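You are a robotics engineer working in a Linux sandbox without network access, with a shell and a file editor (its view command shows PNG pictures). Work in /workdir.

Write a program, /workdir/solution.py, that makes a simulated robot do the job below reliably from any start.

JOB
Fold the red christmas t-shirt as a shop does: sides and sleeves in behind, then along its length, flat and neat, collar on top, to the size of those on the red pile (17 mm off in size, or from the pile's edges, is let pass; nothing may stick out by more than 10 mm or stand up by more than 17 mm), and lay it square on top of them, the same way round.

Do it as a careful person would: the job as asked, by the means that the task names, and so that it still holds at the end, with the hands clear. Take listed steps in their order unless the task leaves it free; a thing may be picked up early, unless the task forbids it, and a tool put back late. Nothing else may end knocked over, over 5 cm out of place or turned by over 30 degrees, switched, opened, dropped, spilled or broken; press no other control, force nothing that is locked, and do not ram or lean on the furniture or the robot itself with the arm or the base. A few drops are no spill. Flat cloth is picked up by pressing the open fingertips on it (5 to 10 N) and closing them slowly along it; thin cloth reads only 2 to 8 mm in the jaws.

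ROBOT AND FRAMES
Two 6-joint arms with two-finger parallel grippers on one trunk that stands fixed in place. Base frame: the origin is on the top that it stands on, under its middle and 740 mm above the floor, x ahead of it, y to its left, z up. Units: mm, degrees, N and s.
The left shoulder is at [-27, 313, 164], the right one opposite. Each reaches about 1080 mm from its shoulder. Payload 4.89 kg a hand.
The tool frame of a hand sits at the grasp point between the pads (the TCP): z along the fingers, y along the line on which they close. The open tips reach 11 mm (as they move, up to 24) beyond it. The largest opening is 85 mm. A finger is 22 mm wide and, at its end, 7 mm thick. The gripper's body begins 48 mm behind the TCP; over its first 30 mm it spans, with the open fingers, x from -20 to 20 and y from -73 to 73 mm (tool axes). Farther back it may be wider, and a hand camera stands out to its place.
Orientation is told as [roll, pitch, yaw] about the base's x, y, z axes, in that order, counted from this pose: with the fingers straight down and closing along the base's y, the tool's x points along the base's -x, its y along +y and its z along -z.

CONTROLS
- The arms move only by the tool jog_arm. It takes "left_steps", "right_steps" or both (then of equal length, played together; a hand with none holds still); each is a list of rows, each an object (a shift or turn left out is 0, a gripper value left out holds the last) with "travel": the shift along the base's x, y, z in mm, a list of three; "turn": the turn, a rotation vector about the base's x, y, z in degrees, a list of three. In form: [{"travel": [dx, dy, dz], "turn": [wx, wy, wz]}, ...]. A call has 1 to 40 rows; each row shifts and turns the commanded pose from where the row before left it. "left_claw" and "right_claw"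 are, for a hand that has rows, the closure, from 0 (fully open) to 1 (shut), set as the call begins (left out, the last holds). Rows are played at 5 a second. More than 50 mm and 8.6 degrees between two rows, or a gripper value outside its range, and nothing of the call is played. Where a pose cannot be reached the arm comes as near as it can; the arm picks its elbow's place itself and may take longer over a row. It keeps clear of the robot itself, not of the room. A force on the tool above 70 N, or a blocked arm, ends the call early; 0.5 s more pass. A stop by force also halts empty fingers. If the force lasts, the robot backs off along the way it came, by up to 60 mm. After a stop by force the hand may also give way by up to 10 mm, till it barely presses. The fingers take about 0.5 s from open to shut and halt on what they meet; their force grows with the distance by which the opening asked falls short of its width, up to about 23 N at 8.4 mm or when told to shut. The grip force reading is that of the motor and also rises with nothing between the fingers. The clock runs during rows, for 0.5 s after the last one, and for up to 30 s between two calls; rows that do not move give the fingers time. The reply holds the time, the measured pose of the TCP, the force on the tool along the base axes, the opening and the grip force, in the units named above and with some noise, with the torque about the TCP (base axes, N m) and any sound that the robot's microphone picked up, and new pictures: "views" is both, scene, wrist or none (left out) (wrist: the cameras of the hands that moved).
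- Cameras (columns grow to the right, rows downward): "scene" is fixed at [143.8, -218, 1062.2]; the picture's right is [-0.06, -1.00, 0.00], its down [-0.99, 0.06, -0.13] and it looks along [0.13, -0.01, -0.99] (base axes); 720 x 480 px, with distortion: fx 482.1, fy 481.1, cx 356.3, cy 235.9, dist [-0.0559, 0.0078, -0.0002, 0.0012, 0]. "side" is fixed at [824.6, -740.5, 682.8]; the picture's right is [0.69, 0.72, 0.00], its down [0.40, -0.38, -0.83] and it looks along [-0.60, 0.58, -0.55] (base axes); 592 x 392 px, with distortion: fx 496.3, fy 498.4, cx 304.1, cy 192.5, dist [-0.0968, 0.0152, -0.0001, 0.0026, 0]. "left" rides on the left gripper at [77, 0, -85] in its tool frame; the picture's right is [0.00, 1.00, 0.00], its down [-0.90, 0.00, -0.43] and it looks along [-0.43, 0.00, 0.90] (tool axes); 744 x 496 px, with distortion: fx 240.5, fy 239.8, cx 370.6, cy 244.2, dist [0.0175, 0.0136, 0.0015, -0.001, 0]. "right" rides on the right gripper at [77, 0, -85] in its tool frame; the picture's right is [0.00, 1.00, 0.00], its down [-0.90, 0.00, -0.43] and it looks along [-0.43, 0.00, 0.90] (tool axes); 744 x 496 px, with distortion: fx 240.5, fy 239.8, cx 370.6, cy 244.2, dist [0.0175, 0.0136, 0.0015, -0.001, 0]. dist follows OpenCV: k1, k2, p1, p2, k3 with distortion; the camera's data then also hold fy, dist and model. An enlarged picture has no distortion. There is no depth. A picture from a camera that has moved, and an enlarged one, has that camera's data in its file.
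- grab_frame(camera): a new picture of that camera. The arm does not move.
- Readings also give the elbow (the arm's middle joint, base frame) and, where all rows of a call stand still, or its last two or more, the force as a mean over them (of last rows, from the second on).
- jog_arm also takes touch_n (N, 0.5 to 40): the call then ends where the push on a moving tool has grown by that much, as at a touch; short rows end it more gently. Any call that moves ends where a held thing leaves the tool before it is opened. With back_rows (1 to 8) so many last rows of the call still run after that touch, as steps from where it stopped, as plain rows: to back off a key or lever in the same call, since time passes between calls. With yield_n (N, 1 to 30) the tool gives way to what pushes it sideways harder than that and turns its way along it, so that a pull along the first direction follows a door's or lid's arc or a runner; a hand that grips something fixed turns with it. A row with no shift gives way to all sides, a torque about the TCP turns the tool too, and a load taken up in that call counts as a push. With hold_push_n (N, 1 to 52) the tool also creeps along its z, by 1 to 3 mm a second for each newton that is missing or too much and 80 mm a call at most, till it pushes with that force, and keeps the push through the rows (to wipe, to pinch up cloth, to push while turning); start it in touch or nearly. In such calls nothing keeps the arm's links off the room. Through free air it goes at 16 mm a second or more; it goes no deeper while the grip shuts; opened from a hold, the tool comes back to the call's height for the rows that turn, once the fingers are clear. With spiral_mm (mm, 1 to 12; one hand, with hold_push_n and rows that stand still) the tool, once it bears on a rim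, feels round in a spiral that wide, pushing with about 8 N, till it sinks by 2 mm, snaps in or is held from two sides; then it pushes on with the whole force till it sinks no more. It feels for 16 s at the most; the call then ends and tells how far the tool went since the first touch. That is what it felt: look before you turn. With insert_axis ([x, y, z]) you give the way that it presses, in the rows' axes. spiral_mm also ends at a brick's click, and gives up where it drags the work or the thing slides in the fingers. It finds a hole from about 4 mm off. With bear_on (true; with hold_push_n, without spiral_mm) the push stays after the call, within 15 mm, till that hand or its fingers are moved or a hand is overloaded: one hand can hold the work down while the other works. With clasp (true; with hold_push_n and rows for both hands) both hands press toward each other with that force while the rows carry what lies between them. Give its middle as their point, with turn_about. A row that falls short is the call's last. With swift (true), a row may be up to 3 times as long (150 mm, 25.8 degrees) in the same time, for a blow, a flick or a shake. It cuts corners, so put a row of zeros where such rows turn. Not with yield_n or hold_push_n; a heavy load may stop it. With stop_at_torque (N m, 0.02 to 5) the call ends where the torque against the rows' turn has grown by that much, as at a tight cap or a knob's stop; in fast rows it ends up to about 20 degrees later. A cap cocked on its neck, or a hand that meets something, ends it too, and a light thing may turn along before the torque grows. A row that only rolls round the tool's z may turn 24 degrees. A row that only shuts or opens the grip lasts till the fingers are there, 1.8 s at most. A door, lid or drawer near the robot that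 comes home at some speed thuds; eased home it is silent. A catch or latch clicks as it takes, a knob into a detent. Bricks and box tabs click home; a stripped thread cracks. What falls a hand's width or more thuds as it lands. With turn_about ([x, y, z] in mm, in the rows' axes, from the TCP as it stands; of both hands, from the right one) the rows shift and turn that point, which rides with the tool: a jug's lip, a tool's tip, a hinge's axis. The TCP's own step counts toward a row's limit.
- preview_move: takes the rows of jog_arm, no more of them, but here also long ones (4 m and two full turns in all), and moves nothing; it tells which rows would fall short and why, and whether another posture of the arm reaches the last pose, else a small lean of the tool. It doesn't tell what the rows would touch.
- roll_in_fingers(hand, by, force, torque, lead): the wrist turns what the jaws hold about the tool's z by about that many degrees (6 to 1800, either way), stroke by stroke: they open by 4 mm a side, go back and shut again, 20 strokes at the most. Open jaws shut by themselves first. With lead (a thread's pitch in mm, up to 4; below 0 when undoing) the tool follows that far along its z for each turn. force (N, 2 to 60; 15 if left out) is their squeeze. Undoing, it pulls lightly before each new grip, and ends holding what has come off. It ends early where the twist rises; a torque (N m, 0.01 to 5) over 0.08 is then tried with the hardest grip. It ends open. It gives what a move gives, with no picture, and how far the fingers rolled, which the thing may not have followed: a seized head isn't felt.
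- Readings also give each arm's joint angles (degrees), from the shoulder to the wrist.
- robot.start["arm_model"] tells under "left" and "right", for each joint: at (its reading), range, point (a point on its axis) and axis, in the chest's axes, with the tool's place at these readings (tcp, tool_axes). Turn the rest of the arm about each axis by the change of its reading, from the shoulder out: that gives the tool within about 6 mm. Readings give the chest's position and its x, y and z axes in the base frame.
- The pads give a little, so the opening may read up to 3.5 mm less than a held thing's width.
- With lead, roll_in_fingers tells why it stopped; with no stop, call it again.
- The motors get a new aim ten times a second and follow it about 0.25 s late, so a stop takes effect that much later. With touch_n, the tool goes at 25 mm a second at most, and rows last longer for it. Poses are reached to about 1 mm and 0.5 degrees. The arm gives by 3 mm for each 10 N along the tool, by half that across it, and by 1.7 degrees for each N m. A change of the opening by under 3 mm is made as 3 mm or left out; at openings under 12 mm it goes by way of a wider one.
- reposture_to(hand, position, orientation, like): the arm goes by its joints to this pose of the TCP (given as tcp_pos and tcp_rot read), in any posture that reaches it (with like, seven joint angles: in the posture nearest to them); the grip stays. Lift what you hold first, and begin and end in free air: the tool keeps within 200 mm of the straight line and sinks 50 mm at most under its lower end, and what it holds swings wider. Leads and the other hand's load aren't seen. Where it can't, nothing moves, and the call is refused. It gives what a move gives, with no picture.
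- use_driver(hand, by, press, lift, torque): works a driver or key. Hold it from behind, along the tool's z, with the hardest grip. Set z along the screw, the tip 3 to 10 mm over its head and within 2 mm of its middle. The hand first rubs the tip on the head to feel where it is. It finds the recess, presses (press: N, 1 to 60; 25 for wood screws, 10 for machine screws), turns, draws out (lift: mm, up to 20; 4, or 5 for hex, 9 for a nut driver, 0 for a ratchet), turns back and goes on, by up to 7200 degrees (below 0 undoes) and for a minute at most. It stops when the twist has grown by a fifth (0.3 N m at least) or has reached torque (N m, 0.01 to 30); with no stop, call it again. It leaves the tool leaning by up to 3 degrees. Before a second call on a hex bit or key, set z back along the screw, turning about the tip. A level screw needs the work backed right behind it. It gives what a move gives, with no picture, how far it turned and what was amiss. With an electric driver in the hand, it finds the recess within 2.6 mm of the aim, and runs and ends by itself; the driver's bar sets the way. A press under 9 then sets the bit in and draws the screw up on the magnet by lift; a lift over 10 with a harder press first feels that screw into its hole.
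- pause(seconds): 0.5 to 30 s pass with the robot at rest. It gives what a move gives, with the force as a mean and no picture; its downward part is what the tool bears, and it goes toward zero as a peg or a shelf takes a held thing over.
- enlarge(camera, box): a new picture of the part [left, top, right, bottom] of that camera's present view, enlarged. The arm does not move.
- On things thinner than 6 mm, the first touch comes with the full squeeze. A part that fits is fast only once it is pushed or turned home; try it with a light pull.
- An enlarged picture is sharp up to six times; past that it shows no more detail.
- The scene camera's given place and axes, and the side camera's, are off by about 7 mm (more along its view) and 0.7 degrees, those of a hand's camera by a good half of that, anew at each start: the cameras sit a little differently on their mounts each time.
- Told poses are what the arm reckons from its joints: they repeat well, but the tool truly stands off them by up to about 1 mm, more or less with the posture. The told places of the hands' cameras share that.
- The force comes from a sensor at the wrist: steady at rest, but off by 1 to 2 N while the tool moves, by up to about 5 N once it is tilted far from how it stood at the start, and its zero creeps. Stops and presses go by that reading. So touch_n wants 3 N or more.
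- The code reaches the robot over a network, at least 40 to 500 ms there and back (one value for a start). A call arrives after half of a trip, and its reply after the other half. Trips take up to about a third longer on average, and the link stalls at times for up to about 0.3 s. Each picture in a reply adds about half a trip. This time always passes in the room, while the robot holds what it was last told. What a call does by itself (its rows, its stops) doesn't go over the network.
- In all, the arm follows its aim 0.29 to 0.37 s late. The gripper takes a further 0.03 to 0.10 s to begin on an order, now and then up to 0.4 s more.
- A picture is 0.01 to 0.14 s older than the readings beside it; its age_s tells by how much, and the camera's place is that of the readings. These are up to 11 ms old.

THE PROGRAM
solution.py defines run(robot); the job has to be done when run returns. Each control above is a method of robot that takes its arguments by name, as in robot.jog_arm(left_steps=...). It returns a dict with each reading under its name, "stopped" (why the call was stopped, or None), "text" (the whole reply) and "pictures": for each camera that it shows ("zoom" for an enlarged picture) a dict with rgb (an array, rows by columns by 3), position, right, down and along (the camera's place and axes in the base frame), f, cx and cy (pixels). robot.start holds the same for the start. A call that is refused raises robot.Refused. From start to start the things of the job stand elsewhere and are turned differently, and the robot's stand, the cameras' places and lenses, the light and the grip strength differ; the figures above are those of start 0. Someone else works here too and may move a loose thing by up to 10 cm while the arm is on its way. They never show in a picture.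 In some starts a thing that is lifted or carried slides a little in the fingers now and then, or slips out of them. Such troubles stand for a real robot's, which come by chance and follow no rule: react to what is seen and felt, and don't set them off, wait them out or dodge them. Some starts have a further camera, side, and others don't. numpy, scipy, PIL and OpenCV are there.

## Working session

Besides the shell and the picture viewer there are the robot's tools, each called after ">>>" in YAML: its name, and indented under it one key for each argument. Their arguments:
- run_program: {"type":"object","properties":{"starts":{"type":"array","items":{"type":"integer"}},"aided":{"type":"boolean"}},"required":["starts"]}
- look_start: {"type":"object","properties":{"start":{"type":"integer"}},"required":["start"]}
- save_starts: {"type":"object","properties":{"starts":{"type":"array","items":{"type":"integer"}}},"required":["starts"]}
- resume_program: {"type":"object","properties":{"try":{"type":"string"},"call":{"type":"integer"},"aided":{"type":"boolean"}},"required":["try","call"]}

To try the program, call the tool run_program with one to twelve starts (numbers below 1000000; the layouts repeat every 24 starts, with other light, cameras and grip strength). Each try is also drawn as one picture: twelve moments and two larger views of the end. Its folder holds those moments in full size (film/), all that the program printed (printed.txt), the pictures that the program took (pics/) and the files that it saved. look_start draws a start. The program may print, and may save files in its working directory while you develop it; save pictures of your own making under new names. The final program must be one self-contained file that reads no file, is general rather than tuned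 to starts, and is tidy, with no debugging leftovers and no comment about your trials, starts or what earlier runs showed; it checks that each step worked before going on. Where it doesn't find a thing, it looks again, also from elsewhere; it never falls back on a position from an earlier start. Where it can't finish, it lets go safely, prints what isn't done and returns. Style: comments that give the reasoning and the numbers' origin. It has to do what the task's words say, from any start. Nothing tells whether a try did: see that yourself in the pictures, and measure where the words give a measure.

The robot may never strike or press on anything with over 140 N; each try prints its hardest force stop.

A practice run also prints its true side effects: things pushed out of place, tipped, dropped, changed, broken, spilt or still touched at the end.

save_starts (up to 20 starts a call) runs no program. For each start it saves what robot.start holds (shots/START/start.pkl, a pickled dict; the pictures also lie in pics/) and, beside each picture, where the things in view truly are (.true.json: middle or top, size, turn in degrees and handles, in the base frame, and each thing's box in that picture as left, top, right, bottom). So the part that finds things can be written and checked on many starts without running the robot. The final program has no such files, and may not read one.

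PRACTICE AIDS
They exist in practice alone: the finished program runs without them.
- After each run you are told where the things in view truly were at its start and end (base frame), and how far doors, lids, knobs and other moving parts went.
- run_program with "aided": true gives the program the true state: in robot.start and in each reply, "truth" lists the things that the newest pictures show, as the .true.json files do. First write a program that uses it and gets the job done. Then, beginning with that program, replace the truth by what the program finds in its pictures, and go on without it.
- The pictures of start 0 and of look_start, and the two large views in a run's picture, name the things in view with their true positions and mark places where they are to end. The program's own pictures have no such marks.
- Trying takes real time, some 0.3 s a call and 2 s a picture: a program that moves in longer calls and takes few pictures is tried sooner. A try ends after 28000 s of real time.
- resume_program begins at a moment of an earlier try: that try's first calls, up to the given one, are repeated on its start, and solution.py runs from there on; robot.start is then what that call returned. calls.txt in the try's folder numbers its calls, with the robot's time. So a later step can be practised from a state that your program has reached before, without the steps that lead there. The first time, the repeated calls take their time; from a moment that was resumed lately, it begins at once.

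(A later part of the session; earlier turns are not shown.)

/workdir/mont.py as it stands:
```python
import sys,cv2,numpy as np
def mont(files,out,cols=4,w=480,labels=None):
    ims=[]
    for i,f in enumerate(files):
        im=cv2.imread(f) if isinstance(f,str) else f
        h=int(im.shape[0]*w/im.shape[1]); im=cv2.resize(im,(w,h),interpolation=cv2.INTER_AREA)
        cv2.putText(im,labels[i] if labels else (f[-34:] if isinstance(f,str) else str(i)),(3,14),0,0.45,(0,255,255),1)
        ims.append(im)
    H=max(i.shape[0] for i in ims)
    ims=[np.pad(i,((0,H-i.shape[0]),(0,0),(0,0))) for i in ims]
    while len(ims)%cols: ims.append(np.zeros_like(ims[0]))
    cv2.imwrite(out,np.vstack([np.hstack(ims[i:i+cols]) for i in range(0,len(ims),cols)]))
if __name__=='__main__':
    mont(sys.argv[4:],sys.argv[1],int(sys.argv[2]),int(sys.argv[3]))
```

View /workdir/v/a.png

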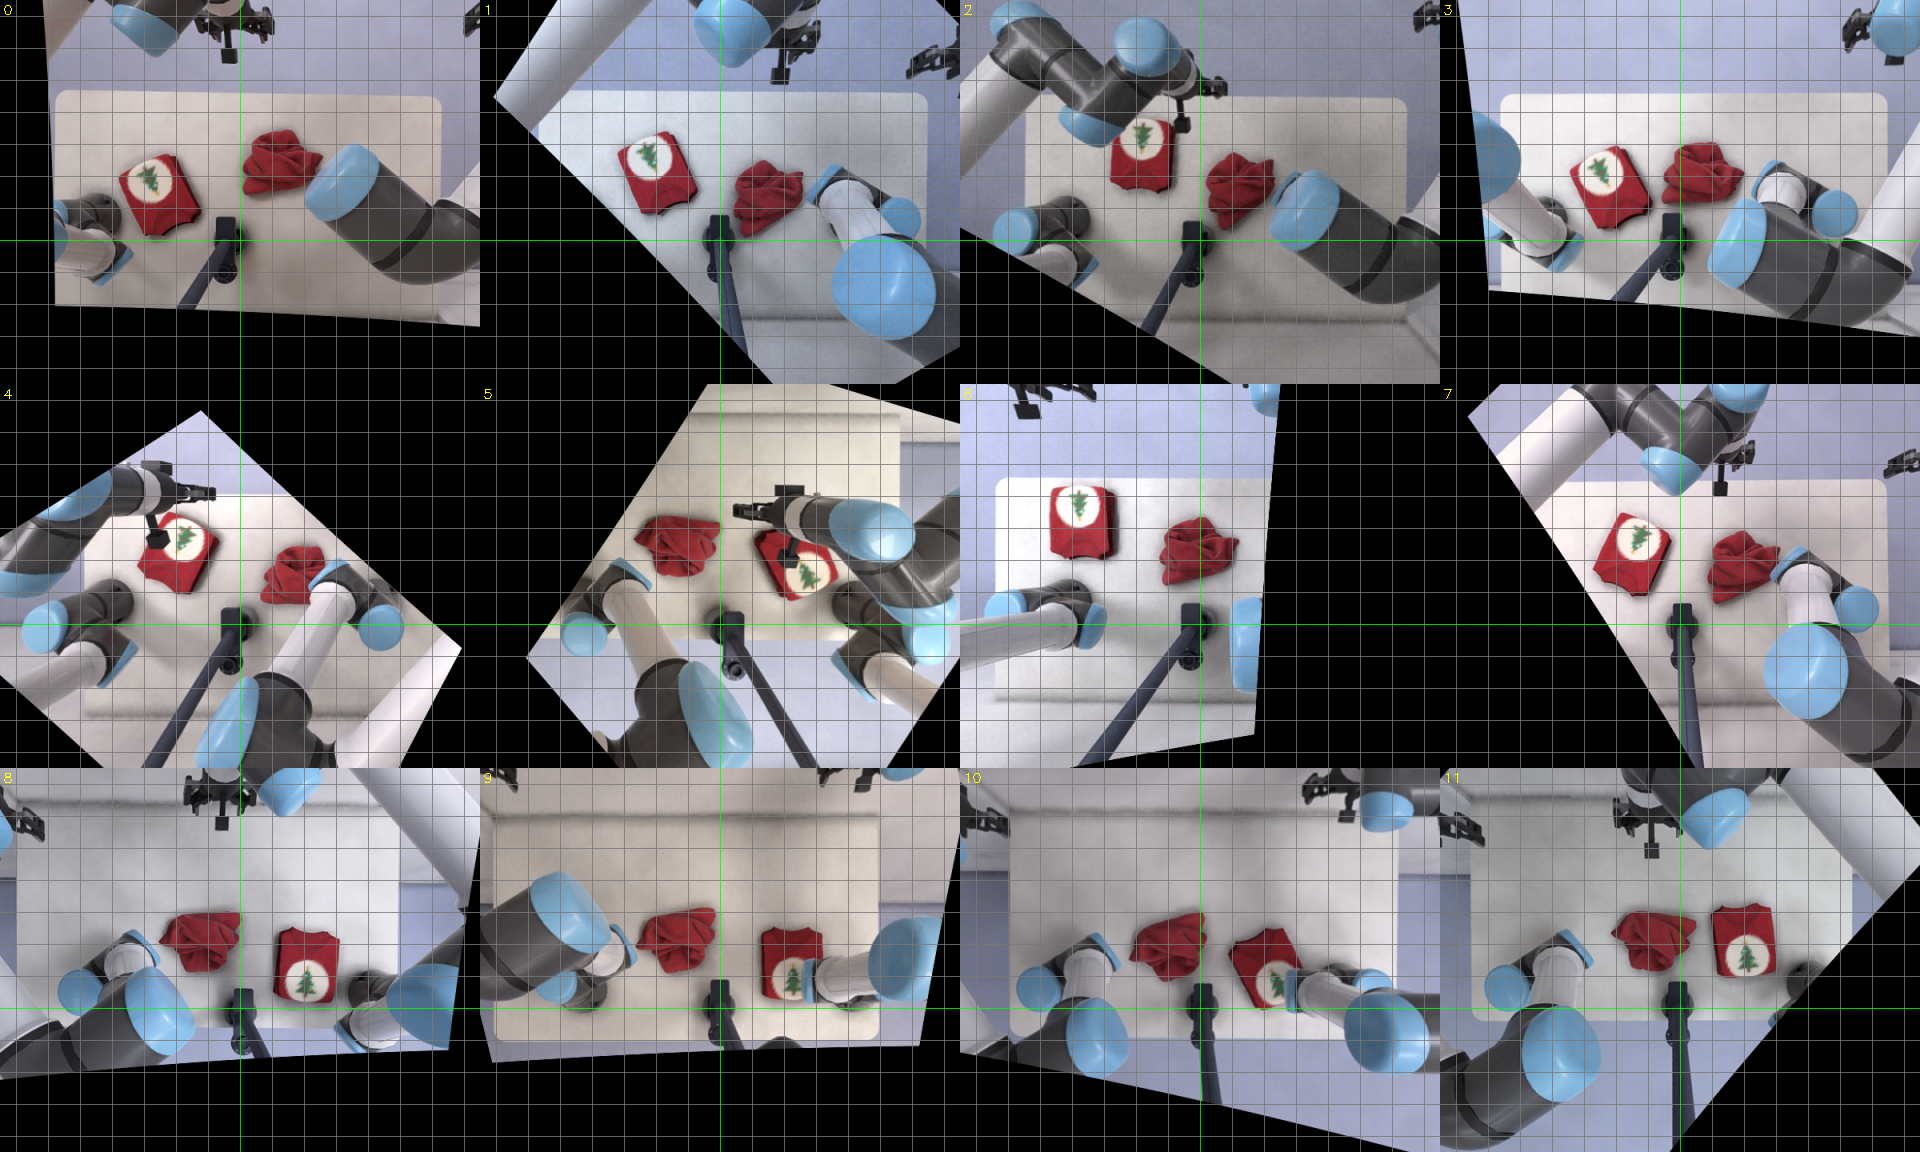

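View /workdir/v/b.png

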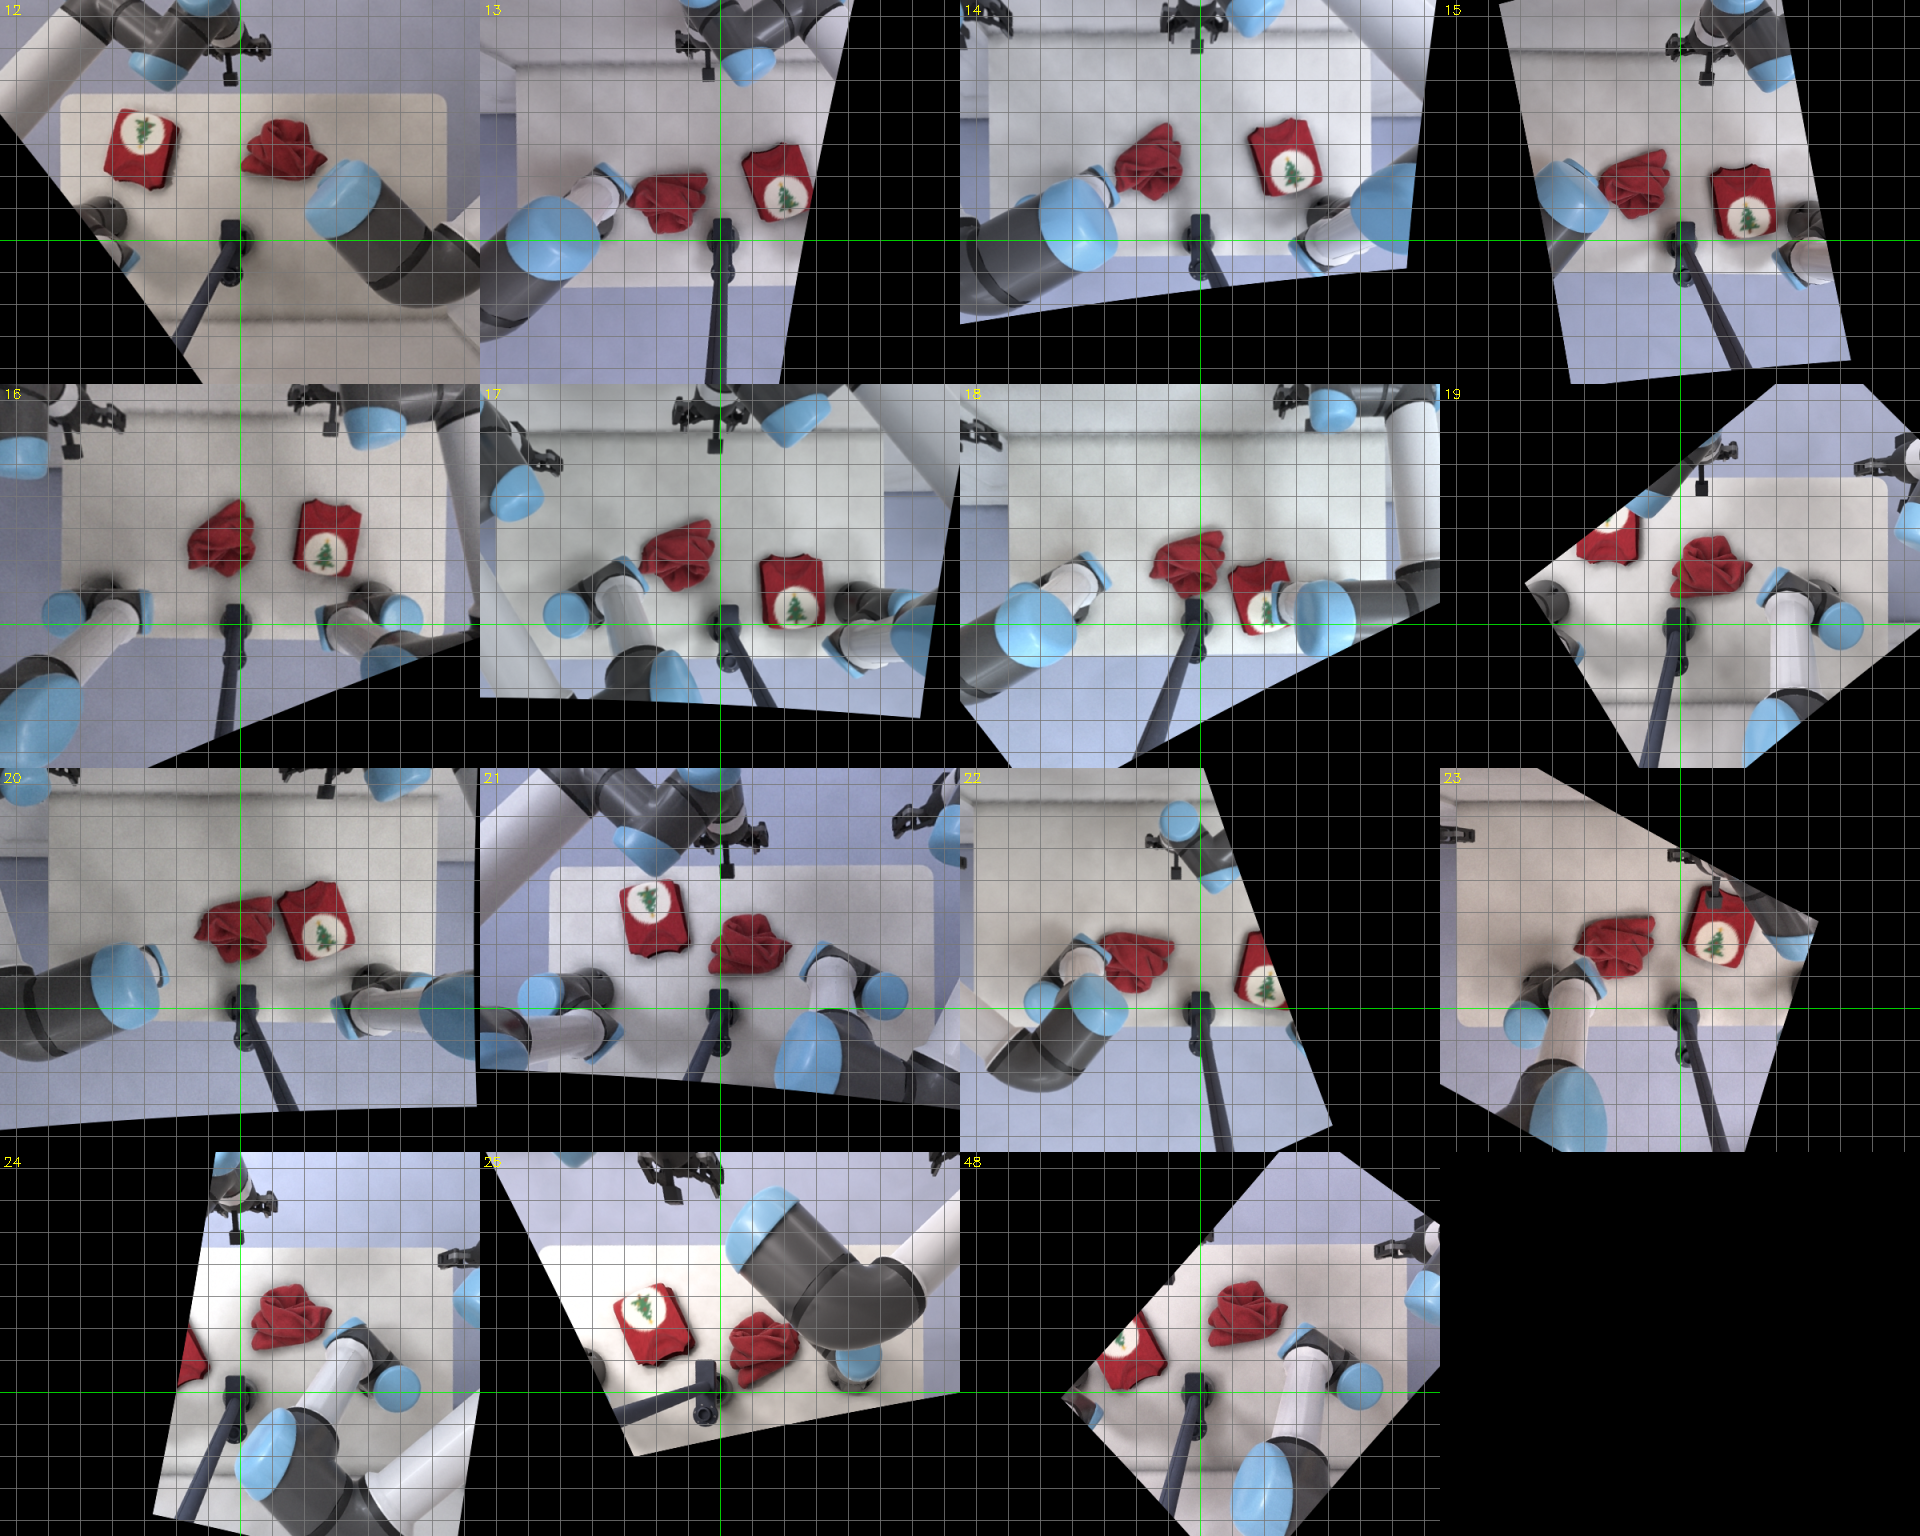

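```bash
cd /workdir; for i in 2 4 5 11 13; do cat shots/$i/pics/000_scene.true.json; echo; done; cat shots/*/pics/*.true.json | grep -o '"name": "[^"]*"' | sort | uniq -c; python3 mont.py v/a.png 4 480 $(for i in $(seq 0 15); do echo shots/$i/pics/000_side.png; done); python3 -c "
import numpy,scipy,cv2,PIL;print(numpy.__version__,scipy.__version__,cv2.__version__,PIL.__version__)
import pkgutil;print([m.name for m in pkgutil.iter_modules() if 'site-pack' in str(m.module_finder)])"
```

```text
{"time_s": 0.0, "things": [{"name": "red christmas t-shirt", "centre": [160.0, -120.0, 26.0], "corners": [[276.0, -106.0, 6.0], [183.0, -23.0, 31.0], [32.0, -79.0, 7.0], [175.0, -234.0, 8.0]], "top_z": 73.0, "own_corners": [[141.0, -122.0, 1.0], [196.0, -160.0, 1.0], [231.0, -183.0, 5.0], [69.0, -82.0, 1.0]], "lies_open": 0.24, "neck": [209.0, -225.0, 1.0], "box": [299, 254, 365, 345]}, {"name": "folded red t-shirt", "centre": [264.0, 175.0, 31.0], "size": [189.0, 229.0, 21.0], "yaw": 86.0, "tilt": 0, "foot_top_z": [21.0, 42.0], "box": [196, 277, 268, 362]}, {"name": "folded red t-shirt", "centre": [254.0, 176.0, 10.0], "size": [189.0, 229.0, 21.0], "yaw": 83.0, "tilt": 0, "foot_top_z": [-2.0, 22.0], "box": [231, 278, 272, 361]}]}
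{"time_s": 0.0, "things": [{"name": "red christmas t-shirt", "centre": [137.0, -179.0, 26.0], "corners": [[219.0, -121.0, 31.0], [67.0, -63.0, 7.0], [73.0, -274.0, 8.0], [234.0, -244.0, 5.0]], "top_z": 73.0, "own_corners": [[121.0, -167.0, 1.0], [138.0, -232.0, 1.0], [149.0, -273.0, 5.0], [94.0, -90.0, 1.0]], "lies_open": 0.24, "neck": [105.0, -289.0, 1.0], "box": [292, 292, 402, 439]}, {"name": "folded red t-shirt", "centre": [217.0, 195.0, 31.0], "size": [189.0, 229.0, 21.0], "yaw": 62.0, "tilt": 0, "foot_top_z": [21.0, 42.0], "box": [466, 197, 598, 320]}, {"name": "folded red t-shirt", "centre": [208.0, 191.0, 10.0], "size": [189.0, 229.0, 21.0], "yaw": 59.0, "tilt": 0, "foot_top_z": [-2.0, 22.0], "box": [461, 211, 583, 321]}]}
{"time_s": 0.0, "things": [{"name": "red christmas t-shirt", "centre": [250.0, 126.0, 26.0], "corners": [[165.0, 73.0, 31.0], [313.0, 7.0, 7.0], [319.0, 218.0, 8.0], [157.0, 197.0, 5.0]], "top_z": 73.0, "own_corners": [[265.0, 114.0, 1.0], [252.0, 180.0, 1.0], [244.0, 221.0, 5.0], [288.0, 35.0, 1.0]], "lies_open": 0.24, "neck": [289.0, 235.0, 1.0], "box": [295, 302, 432, 435]}, {"name": "folded red t-shirt", "centre": [209.0, -223.0, 31.0], "size": [189.0, 229.0, 21.0], "yaw": -64.0, "tilt": 0, "foot_top_z": [21.0, 42.0], "box": [244, 142, 344, 254]}, {"name": "folded red t-shirt", "centre": [216.0, -218.0, 10.0], "size": [189.0, 229.0, 21.0], "yaw": -66.0, "tilt": 0, "foot_top_z": [-2.0, 22.0], "box": [257, 183, 347, 263]}]}
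{"time_s": 0.0, "things": [{"name": "red christmas t-shirt", "centre": [206.0, 66.0, 26.0], "corners": [[118.0, 19.0, 31.0], [261.0, -56.0, 7.0], [281.0, 154.0, 8.0], [118.0, 143.0, 5.0]], "top_z": 73.0, "own_corners": [[220.0, 53.0, 1.0], [211.0, 120.0, 1.0], [205.0, 161.0, 5.0], [238.0, -27.0, 1.0]], "lies_open": 0.24, "neck": [251.0, 172.0, 1.0], "box": [332, 230, 429, 316]}, {"name": "folded red t-shirt", "centre": [197.0, -207.0, 31.0], "size": [189.0, 229.0, 21.0], "yaw": -83.0, "tilt": 0, "foot_top_z": [21.0, 42.0], "box": [399, 312, 510, 429]}]}
{"time_s": 0.0, "things": [{"name": "red christmas t-shirt", "centre": [123.0, 162.0, 26.0], "corners": [[20.0, 217.0, 5.0], [47.0, 96.0, 31.0], [204.0, 54.0, 7.0], [176.0, 263.0, 8.0]], "top_z": 73.0, "own_corners": [[139.0, 152.0, 1.0], [116.0, 215.0, 1.0], [101.0, 254.0, 5.0], [175.0, 78.0, 1.0]], "lies_open": 0.24, "neck": [143.0, 275.0, 1.0], "box": [278, 246, 362, 337]}, {"name": "folded red t-shirt", "centre": [176.0, -175.0, 31.0], "size": [189.0, 229.0, 21.0], "yaw": -72.0, "tilt": 0, "foot_top_z": [21.0, 42.0], "box": [314, 376, 424, 489]}, {"name": "folded red t-shirt", "centre": [185.0, -165.0, 10.0], "size": [189.0, 229.0, 21.0], "yaw": -74.0, "tilt": 0, "foot_top_z": [-2.0, 22.0], "box": [316, 374, 421, 423]}]}
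    108 "name": "folded red t-shirt"
    108 "name": "red christmas t-shirt"
2.3.5 1.16.1 4.12.0 12.3.0
['OpenGL', 'PIL', 'absl', 'etils', 'fsspec', 'glfw', 'importlib_resources', 'mujoco', 'numpy', 'scipy', 'typing_extensions', 'zipp']
```

View /workdir/v/a.png

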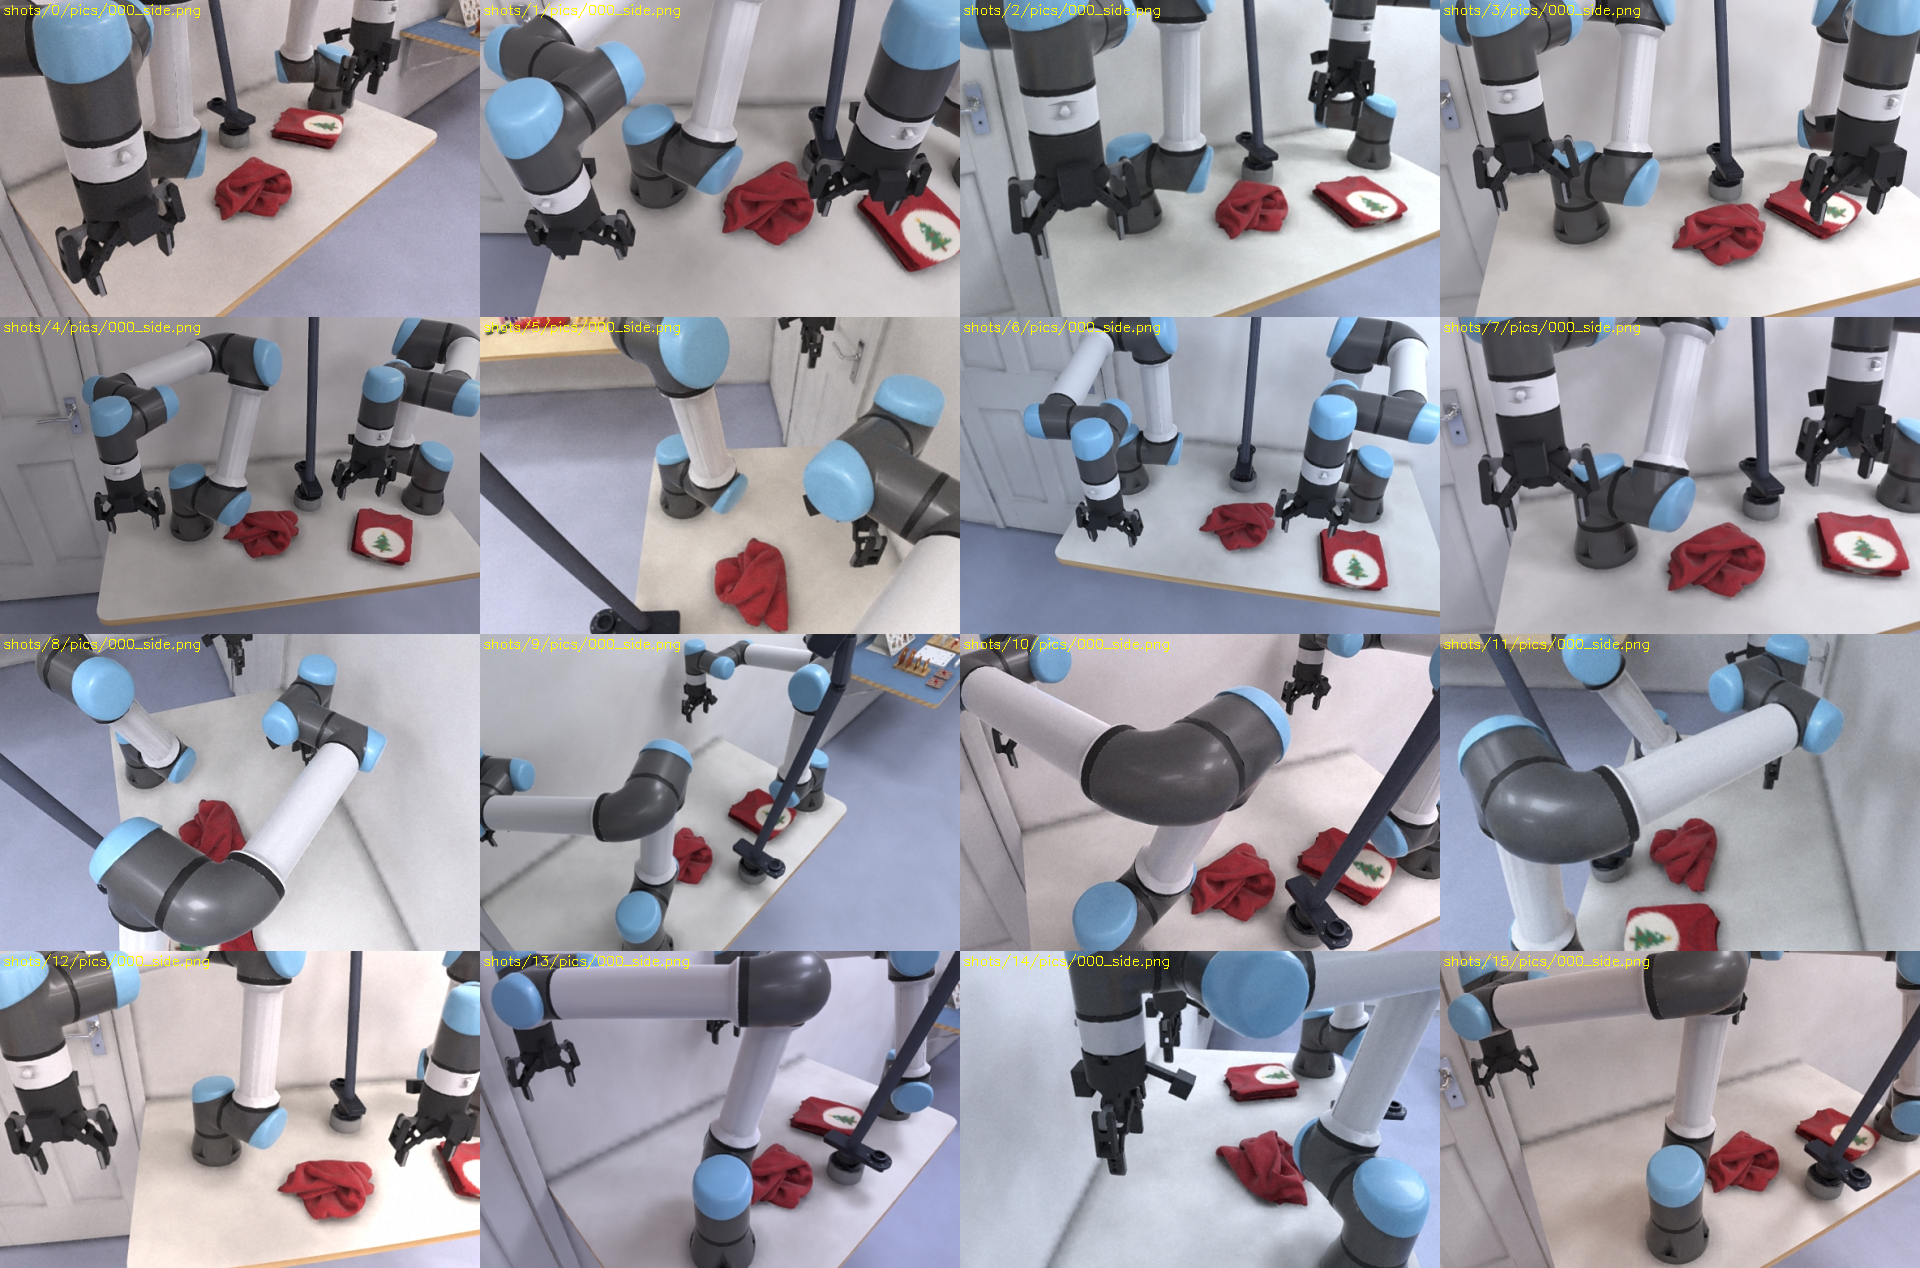

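```bash
cd /workdir; cat > lib0.py <<'E'
import numpy as np, cv2, time, pickle, os
from scipy.spatial.transform import Rotation as Rot
R0=np.diag([-1.,1,-1])
def rpy(r,p,y): return Rot.from_euler('xyz',[r,p,y],degrees=True)
class R:
    def __init__(s,robot):
        s.r=robot; s.last=robot.start; s.n=0
    def pos(s,h): return np.array(s.last[h+'_tcp_pos'],float)
    def rot(s,h): return rpy(*s.last[h+'_tcp_rot'])
    def show(s,tag=''):
        l=s.last
        print(tag,'t',l['time_s'],'stop',l.get('stopped'),*[f"| {h[0]} {l[h+'_tcp_pos']} {l[h+'_tcp_rot']} F{l[h+'_wrist_force']} gap {l[h+'_finger_gap']} g{l[h+'_grip_force']}" for h in ('left','right')],flush=True)
    def call(s,**k):
        t=time.time()
        s.last=s.r.jog_arm(**k); s.show('%.1fs'%(time.time()-t)); return s.last
    def go(s,left=None,right=None,v=40,w=8,still=0,**k):
        goals={h:g for h,g in (('left',left),('right',right)) if g is not None}
        d={};n=1
        for h,g in goals.items():
            p,o=g if len(g)==2 else (g,None)
            dp=np.array(p,float)-s.pos(h)
            dr=np.zeros(3) if o is None else ((rpy(*o) if not isinstance(o,Rot) else o)*s.rot(h).inv()).as_rotvec(degrees=True)
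            d[h]=(dp,dr); n=max(n,int(np.ceil(np.linalg.norm(dp)/v)),int(np.ceil(np.linalg.norm(dr)/w)))
        n=min(n,40-still)
        for h,(dp,dr) in d.items():
            k[h+'_steps']=[{'travel':(dp/n).tolist(),'turn':(dr/n).tolist()}]*n+[{'travel':[0,0,0]}]*still
        return s.call(**k)
    def claw(s,h,c,n=1,**k):
        return s.call(**{h+'_steps':[{'travel':[0,0,0]}]*n,h+'_claw':c},**k)
    def pic(s,*cams):
        for c in cams:
            t=time.time(); r=s.r.grab_frame(camera=c); print('pic',c,'%.1fs'%(time.time()-t), r.get('truth'))
        return r
E
cat > e1.py <<'E'
def run(robot):
    r=R(robot); print(os.getcwd(), os.listdir('.'), dir(robot))
    t=robot.start['truth'][0]; print(t)
    c=np.array(t['centre'])
    r.go(left=([c[0]+70,c[1],200],[0,-20,0]),right=([330,-215,200],[0,-20,0]),views='both')
    print(r.last['text']); print(r.last.keys())
    r.go(left=([c[0],c[1],120],[0,0,0]),right=([420,-215,300],[0,0,0]),views='wrist')
    r.go(left=[c[0],c[1],10],v=10,touch_n=5,views='wrist')
    print(r.last['text'])
    r.claw('left',1,3,views='wrist')
    r.go(left=[c[0]+100,c[1],550],views='both')
    r.go(right=([330,-280,400],[75,0,0]),views='wrist')
    r.pic('side')
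E
cat lib0.py e1.py > solution.py
```

```text
(no output)
```

>>> run_program:
  starts: [8]
  aided: true

```text
start 8: the program ran to its end; ended at 19 s after 7 calls; force stops 0; side effects: xmas tee is still touched; picture: runs/003_start8/film.png
truly, at the start (base frame, mm): red christmas t-shirt middle [227.0, 110.0, 26.0], its own corners (two of the hem, then the upper outer ends) [[243.0, 100.0, 1.0], [221.0, 163.0, 1.0], [206.0, 202.0, 5.0], [278.0, 25.0, 1.0]], the middle of its top edge [248.0, 223.0, 1.0], 24% lying open
truly, at the end (base frame, mm): red christmas t-shirt middle [327.0, 106.0, 503.0], its own corners (two of the hem, then the upper outer ends) [[344.0, 107.0, 505.0], [326.0, 108.0, 447.0], [303.0, 143.0, 451.0], [369.0, 82.0, 443.0]], the middle of its top edge [356.0, 172.0, 434.0], 15% lying open; folded red t-shirt middle [145.0, -207.0, 31.0], turned -95.0 degrees; folded red t-shirt middle [155.0, -209.0, 10.0], turned -98.0 degrees
5.3 g0.1 | r [419.7, -215.1, 300.0] [0.0, -0.1, -0.1] F[-0.3, 0.3, 0.3] gap 85.3 g0.2
15.7s t 9.8 stop stopped in row 12 (left hand): the force on the tool changed by as much as was asked; the commanded pose now lies on the row's line, as far along as the tool got | l [226.9, 110.7, 27.8] [0.2, 0.1, 0.2] F[0.8, -0.1, 4.2] gap 85.3 g0.3 | r [419.8, -215.2, 300.0] [0.0, -0.1, 0.0] F[-0.4, 0.2, 0.2] gap 85.3 g0.0
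time_s: 9.8
left_tcp_pos: [226.9, 110.7, 27.8]
left_tcp_rot: [0.2, 0.1, 0.2]
left_wrist_force: [0.8, -0.1, 4.2]
left_wrist_torque: [0.11, 0.11, 0.0]
left_finger_gap: 85.3
left_grip_force: 0.3
left_joint angles: [39.4, -0.3, 0.0, 144.7, 144.2, 90.1, 39.5]
left_elbow: [54.0, 416.1, 589.0]
right_tcp_pos: [419.8, -215.2, 300.0]
right_tcp_rot: [0.0, -0.1, 0.0]
right_wrist_force: [-0.4, 0.2, 0.2]
right_wrist_torque: [-0.03, -0.05, -0.01]
right_finger_gap: 85.3
right_grip_force: 0.0
right_joint angles: [10.8, -13.5, 0.0, 108.7, 95.3, 90.1, 10.8]
right_elbow: [-39.1, -431.8, 577.0]
left joints allow a turn about the tool's z of: [210.0, -130.0]
chest position: [0.2, 0.0, 164.0]
chest axes: [[1.0, 0.0, 0.0], [0.0, 1.0, 0.0], [0.0, 0.0, 1.0]]
stopped in row 12 (left hand): the force on the tool changed by as much as was asked; the commanded pose now lies on the row's line, as far along as the tool got
22.6s t 12.8 stop None | l [228.7, 110.4, 36.5] [0.5, -0.5, 0.5] F[1.0, 3.0, 27.2] gap 20.7 g33.6 | r [419.7, -215.2, 300.1] [0.0, -0.1, 0.0] F[-0.3, 0.0, 0.4] gap 85.3 g0.0
27.3s t 16.4 stop None | l [324.4, 111.6, 540.3] [0.1, 0.1, 0.0] F[0.3, -0.3, 0.0] gap 19.0 g28.3 | r [419.8, -215.2, 300.0] [-0.1, -0.1, 0.0] F[-0.3, 0.0, 0.4] gap 85.3 g0.0
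17.3s t 19.1 stop None | l [324.4, 111.5, 540.1] [0.0, 0.1, 0.0] F[0.3, -0.3, 0.1] gap 19.0 g27.9 | r [330.2, -280.3, 400.3] [75.0, -0.3, -0.1] F[0.3, 4.9, -2.8] gap 85.3 g0.1
pic side 1.7s [{'name': 'red christmas t-shirt', 'centre': [327.0, 106.0, 503.0], 'corners': [[226.0, 148.0, 465.0], [253.0, 60.0, 513.0], [391.0, 50.0, 441.0], [374.0, 174.0, 484.0]], 'top_z': 560.0, 'own_corners': [[344.0, 107.0, 505.0], [326.0, 108.0, 447.0], [303.0, 142.0, 451.0], [369.0, 82.0, 443.0]], 'lies_open': 0.15, 'neck': [356.0, 172.0, 434.0]}, {'name': 'folded red t-shirt', 'centre': [145.0, -207.0, 31.0], 'size': [189.0, 229.0, 21.0], 'yaw': -95.0, 'tilt': 0, 'foot_top_z': [21.0, 42.0]}, {'name': 'folded red t-shirt', 'centre': [155.0, -209.0, 10.0], 'size': [189.0, 229.0, 21.0], 'yaw': -98.0, 'tilt': 0, 'foot_top_z': [-2.0, 22.0]}]
```

```bash
cd /workdir; ls
```

```text
e1.py
lib0.py
mont.py
pics
runs
shots
solution.py
start0
util.py
v
```

```bash
cd /workdir/runs/003_start8; ls . pics film; cat calls.txt; head -c 4000 printed.txt; ps aux | head -20
```

```text
.:
calls.txt
film
film.png
pics
printed.txt
solution.py

film:
00_0s.png
01_0s.png
02_3s.png
03_3s.png
04_3s.png
05_10s.png
06_10s.png
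07_16s.png
08_16s.png
09_16s.png
10_19s.png
11_19s.png

pics:
000_left.json
000_left.png
000_right.json
000_right.png
000_scene.json
000_scene.png
000_side.json
000_side.png
001_left.json
001_left.png
001_right.json
001_right.png
001_scene.json
001_scene.png
002_left.json
002_left.png
002_right.json
002_right.png
003_left.json
003_left.png
005_left.json
005_left.png
006_left.json
006_left.png
006_scene.json
006_scene.png
007_right.json
007_right.png
008_side.json
008_side.png
1 3.3 s jog_arm
2 4.9 s jog_arm
3 9.8 s jog_arm
4 12.8 s jog_arm
5 16.4 s jog_arm
6 19.1 s jog_arm
7 19.3 s grab_frame
/workdir/runs/003_start8 ['.link', 'solution.py', 'printed.txt', 'pics'] ['Refused', '__class__', '__delattr__', '__dict__', '__dir__', '__doc__', '__eq__', '__firstlineno__', '__format__', '__ge__', '__getattr__', '__getattribute__', '__getstate__', '__gt__', '__hash__', '__init__', '__init_subclass__', '__le__', '__lt__', '__module__', '__ne__', '__new__', '__reduce__', '__reduce_ex__', '__repr__', '__setattr__', '__sizeof__', '__static_attributes__', '__str__', '__subclasshook__', '__weakref__', '_answer', '_n', 'start']
{'name': 'red christmas t-shirt', 'centre': [227.0, 110.0, 26.0], 'corners': [[124.0, 166.0, 5.0], [151.0, 45.0, 31.0], [307.0, 1.0, 7.0], [281.0, 211.0, 8.0]], 'top_z': 73.0, 'own_corners': [[243.0, 100.0, 1.0], [221.0, 163.0, 1.0], [206.0, 202.0, 5.0], [278.0, 25.0, 1.0]], 'lies_open': 0.24, 'neck': [248.0, 223.0, 1.0]}
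2.8s t 3.3 stop None | l [296.4, 109.2, 199.8] [-0.1, -20.1, -0.1] F[1.3, 0.3, -0.7] gap 85.3 g0.1 | r [329.9, -214.6, 200.4] [-0.1, -20.1, 0.1] F[1.2, 0.5, -1.1] gap 85.3 g0.0
time_s: 3.3
left_tcp_pos: [296.4, 109.2, 199.8]
left_tcp_rot: [-0.1, -20.1, -0.1]
left_wrist_force: [1.3, 0.3, -0.7]
left_wrist_torque: [-0.04, 0.17, -0.01]
left_finger_gap: 85.3
left_grip_force: 0.1
left_joint angles: [40.9, -18.1, 0.0, 133.4, 130.9, 102.9, 39.0]
left_elbow: [-44.9, 501.2, 567.9]
right_tcp_pos: [329.9, -214.6, 200.4]
right_tcp_rot: [-0.1, -20.1, 0.1]
right_wrist_force: [1.2, 0.5, -1.1]
right_wrist_torque: [-0.04, 0.14, -0.07]
right_finger_gap: 85.3
right_grip_force: 0.0
right_joint angles: [18.9, -31.2, 0.0, 141.0, 128.9, 96.4, 17.7]
right_elbow: [-151.0, -485.0, 526.9]
left joints allow a turn about the tool's z of: [210.0, -130.0]
right joints allow a turn about the tool's z of: [150.0, -190.0]
chest position: [0.2, 0.0, 164.0]
chest axes: [[1.0, -0.0002, 0.0], [0.0002, 1.0, 0.0], [0.0, 0.0, 1.0]]
dict_keys(['stopped', 'text', 'time_s', 'left_tcp_pos', 'left_tcp_rot', 'left_wrist_force', 'left_wrist_torque', 'left_finger_gap', 'left_grip_force', 'left_joint angles', 'left_elbow', 'right_tcp_pos', 'right_tcp_rot', 'right_wrist_force', 'right_wrist_torque', 'right_finger_gap', 'right_grip_force', 'right_joint angles', 'right_elbow', "left joints allow a turn about the tool's z of", "right joints allow a turn about the tool's z of", 'chest position', 'chest axes', 'truth', 'pictures'])
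1.8s t 4.9 stop None | l [227.9, 110.6, 120.2] [0.1, 0.1, 0.2] F[0.2, 0.0, 1.0] gap 85.3 g0.1 | r [419.7, -215.1, 300.0] [0.0, -0.1, -0.1] F[-0.3, 0.3, 0.3] gap 85.3 g0.2
15.7s t 9.8 stop stopped in row 12 (left hand): the force on the tool changed by as much as was asked; the commanded pose now lies on the row's line, as far along as the tool got | l [226.9, 110.7, 27.8] [0.2, 0.1, 0.2] F[0.8, -0.1, 4.2] gap 85.3 g0.3 | r [419.8, -215.2, 300.0] [0.0, -0.1, 0.0] F[-0.4, 0.2, 0.2] gap 85.3 g0.0
time_s: 9.8
left_tcp_pos: [226.9, 110.7, 27.8]
left_tcp_rot: [0.2, 0.1, 0.2]
left_wrist_force: [0.8, -0.1, 4.2]
left_wrist_torque: [0.11, 0.11, 0.0]
left_finger_gap: 85.3
left_grip_force: 0.3
left_joint angles: [39.4, -0.3, 0.0, 144.7, 144.2, 90.1, 39.5]
left_elbow: [54.0, 416.1, 589.0]
right_tcp_pos: [419.8, -215.2, 300.0]
right_tcp_rot: [0.0, -0.1, 0.0]
right_wrist_force: [-0.4, 0.2, 0.2]
right_wrist_torque: [-0.03, -0.05, -0.01]
right_finger_gap: 85.3
right_grip_force: 0.0
right_joint angles: [10.8, -13.5, 0.0, 108.7, 95.3, 90.1, 10.8]
right_elbow: [-39.1, -431.8, 577.0]
left joints allow a turn about the tool's z of: [210.0, -130.0]
chest position: [0.2, 0.0, 164.0]
chest axes: [[1.0, 0.0, 0.0], [0.0, 1.0, 0.0], [0.0, 0.0, 1.0]]
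stopped in row 12 (left hand): the force on the tool changed by as much as was asked; the commanded pose now lies on the row's line, as far along as the tool got
22.6s t 12.8 stop None | l [228.7, 110.4, 36.5] [0.5, -0.5, 0.5] F[1.0, 3.0, 27.2] gap 20.7 g33.6 | r [419.7, -215.2, 300.1] [0.0, -0.1, 0.0] F[-0.3, 0.0, 0.4] gap 85.3 g0.0
27.3s t 16.4 stop None | l [324.4, 111.6, 540.3] [0.1, 0.1, 0.0] F[USER       PID %CPU %MEM    VSZ   RSS TTY      STAT START   TIME COMMAND
root         1  0.4  0.3  65672 13220 ?        S<Ll 06:42   0:02 /process_api --firecracker-init --addr 0.0.0.0:2024 --max-ws-buffer-size 32768 --block-local-connections --log-vsock-port 5002 --control-vsock-port 5001 --listen-vsock-port 2024 --tcp-readiness-only --auth-required
root         2  0.0  0.0      0     0 ?        S    06:42   0:00 [kthreadd]
root         3  0.0  0.0      0     0 ?        S    06:42   0:00 [pool_workqueue_release]
root         4  0.0  0.0      0     0 ?        I<   06:42   0:00 [kworker/R-rcu_gp]
root         5  0.0  0.0      0     0 ?        I<   06:42   0:00 [kworker/R-sync_wq]
root         6  0.0  0.0      0     0 ?        I<   06:42   0:00 [kworker/R-kvfree_rcu_reclaim]
root         7  0.0  0.0      0     0 ?        I<   06:42   0:00 [kworker/R-slub_flushwq]
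root         8  0.0  0.0      0     0 ?        I<   06:42   0:00 [kworker/R-netns]
root         9  0.0  0.0      0     0 ?        I    06:42   0:00 [kworker/0:0-cgroup_pidlist_destroy]
root        10  0.0  0.0      0     0 ?        I<   06:42   0:00 [kworker/0:0H-kblockd]
root        11  0.0  0.0      0     0 ?        I    06:42   0:00 [kworker/0:1-virtio_vsock]
root        12  0.0  0.0      0     0 ?        I    06:42   0:00 [kworker/u8:0-ext4-rsv-conversion]
root        13  0.0  0.0      0     0 ?        I<   06:42   0:00 [kworker/R-mm_percpu_wq]
root        14  0.0  0.0      0     0 ?        S    06:42   0:00 [ksoftirqd/0]
root        15  0.0  0.0      0     0 ?        I    06:42   0:00 [rcu_preempt]
root        16  0.0  0.0      0     0 ?        S    06:42   0:00 [rcu_exp_par_gp_kthread_worker/0]
root        17  0.0  0.0      0     0 ?        S    06:42   0:00 [rcu_exp_gp_kthread_worker]
root        18  0.0  0.0      0     0 ?        S    06:42   0:00 [migration/0]
root        19  0.0  0.0      0     0 ?        I<   06:42   0:00 [kworker/R-vmap_drain]
```

View /workdir/runs/003_start8/film.png

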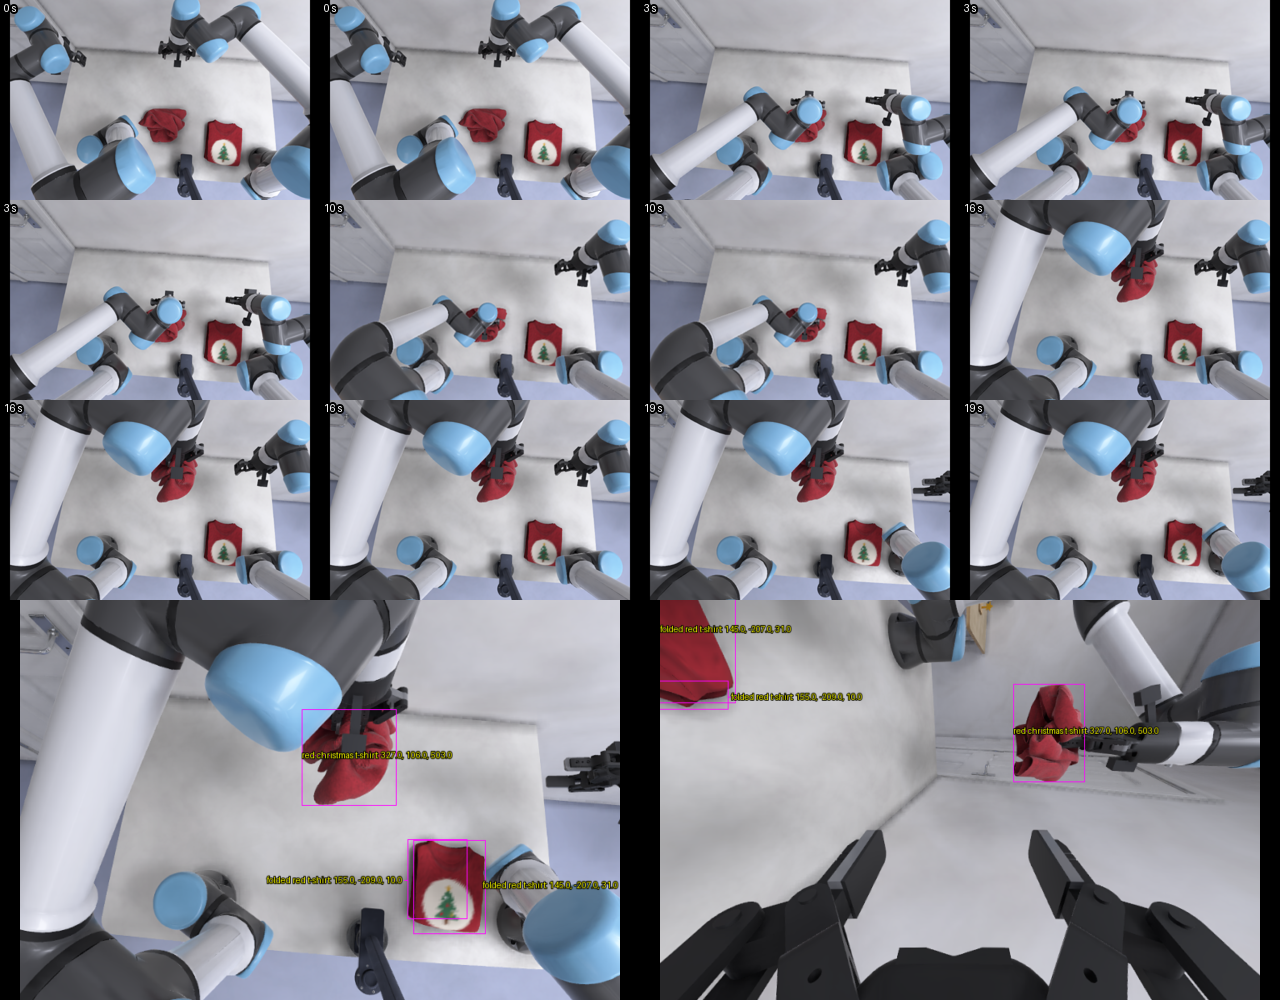

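```bash
cd /workdir; P=runs/003_start8/pics; python3 mont.py v/a.png 2 900 $P/001_left.png $P/001_right.png $P/002_left.png $P/003_left.png $P/006_left.png $P/007_right.png
```

```text
(no output)
```

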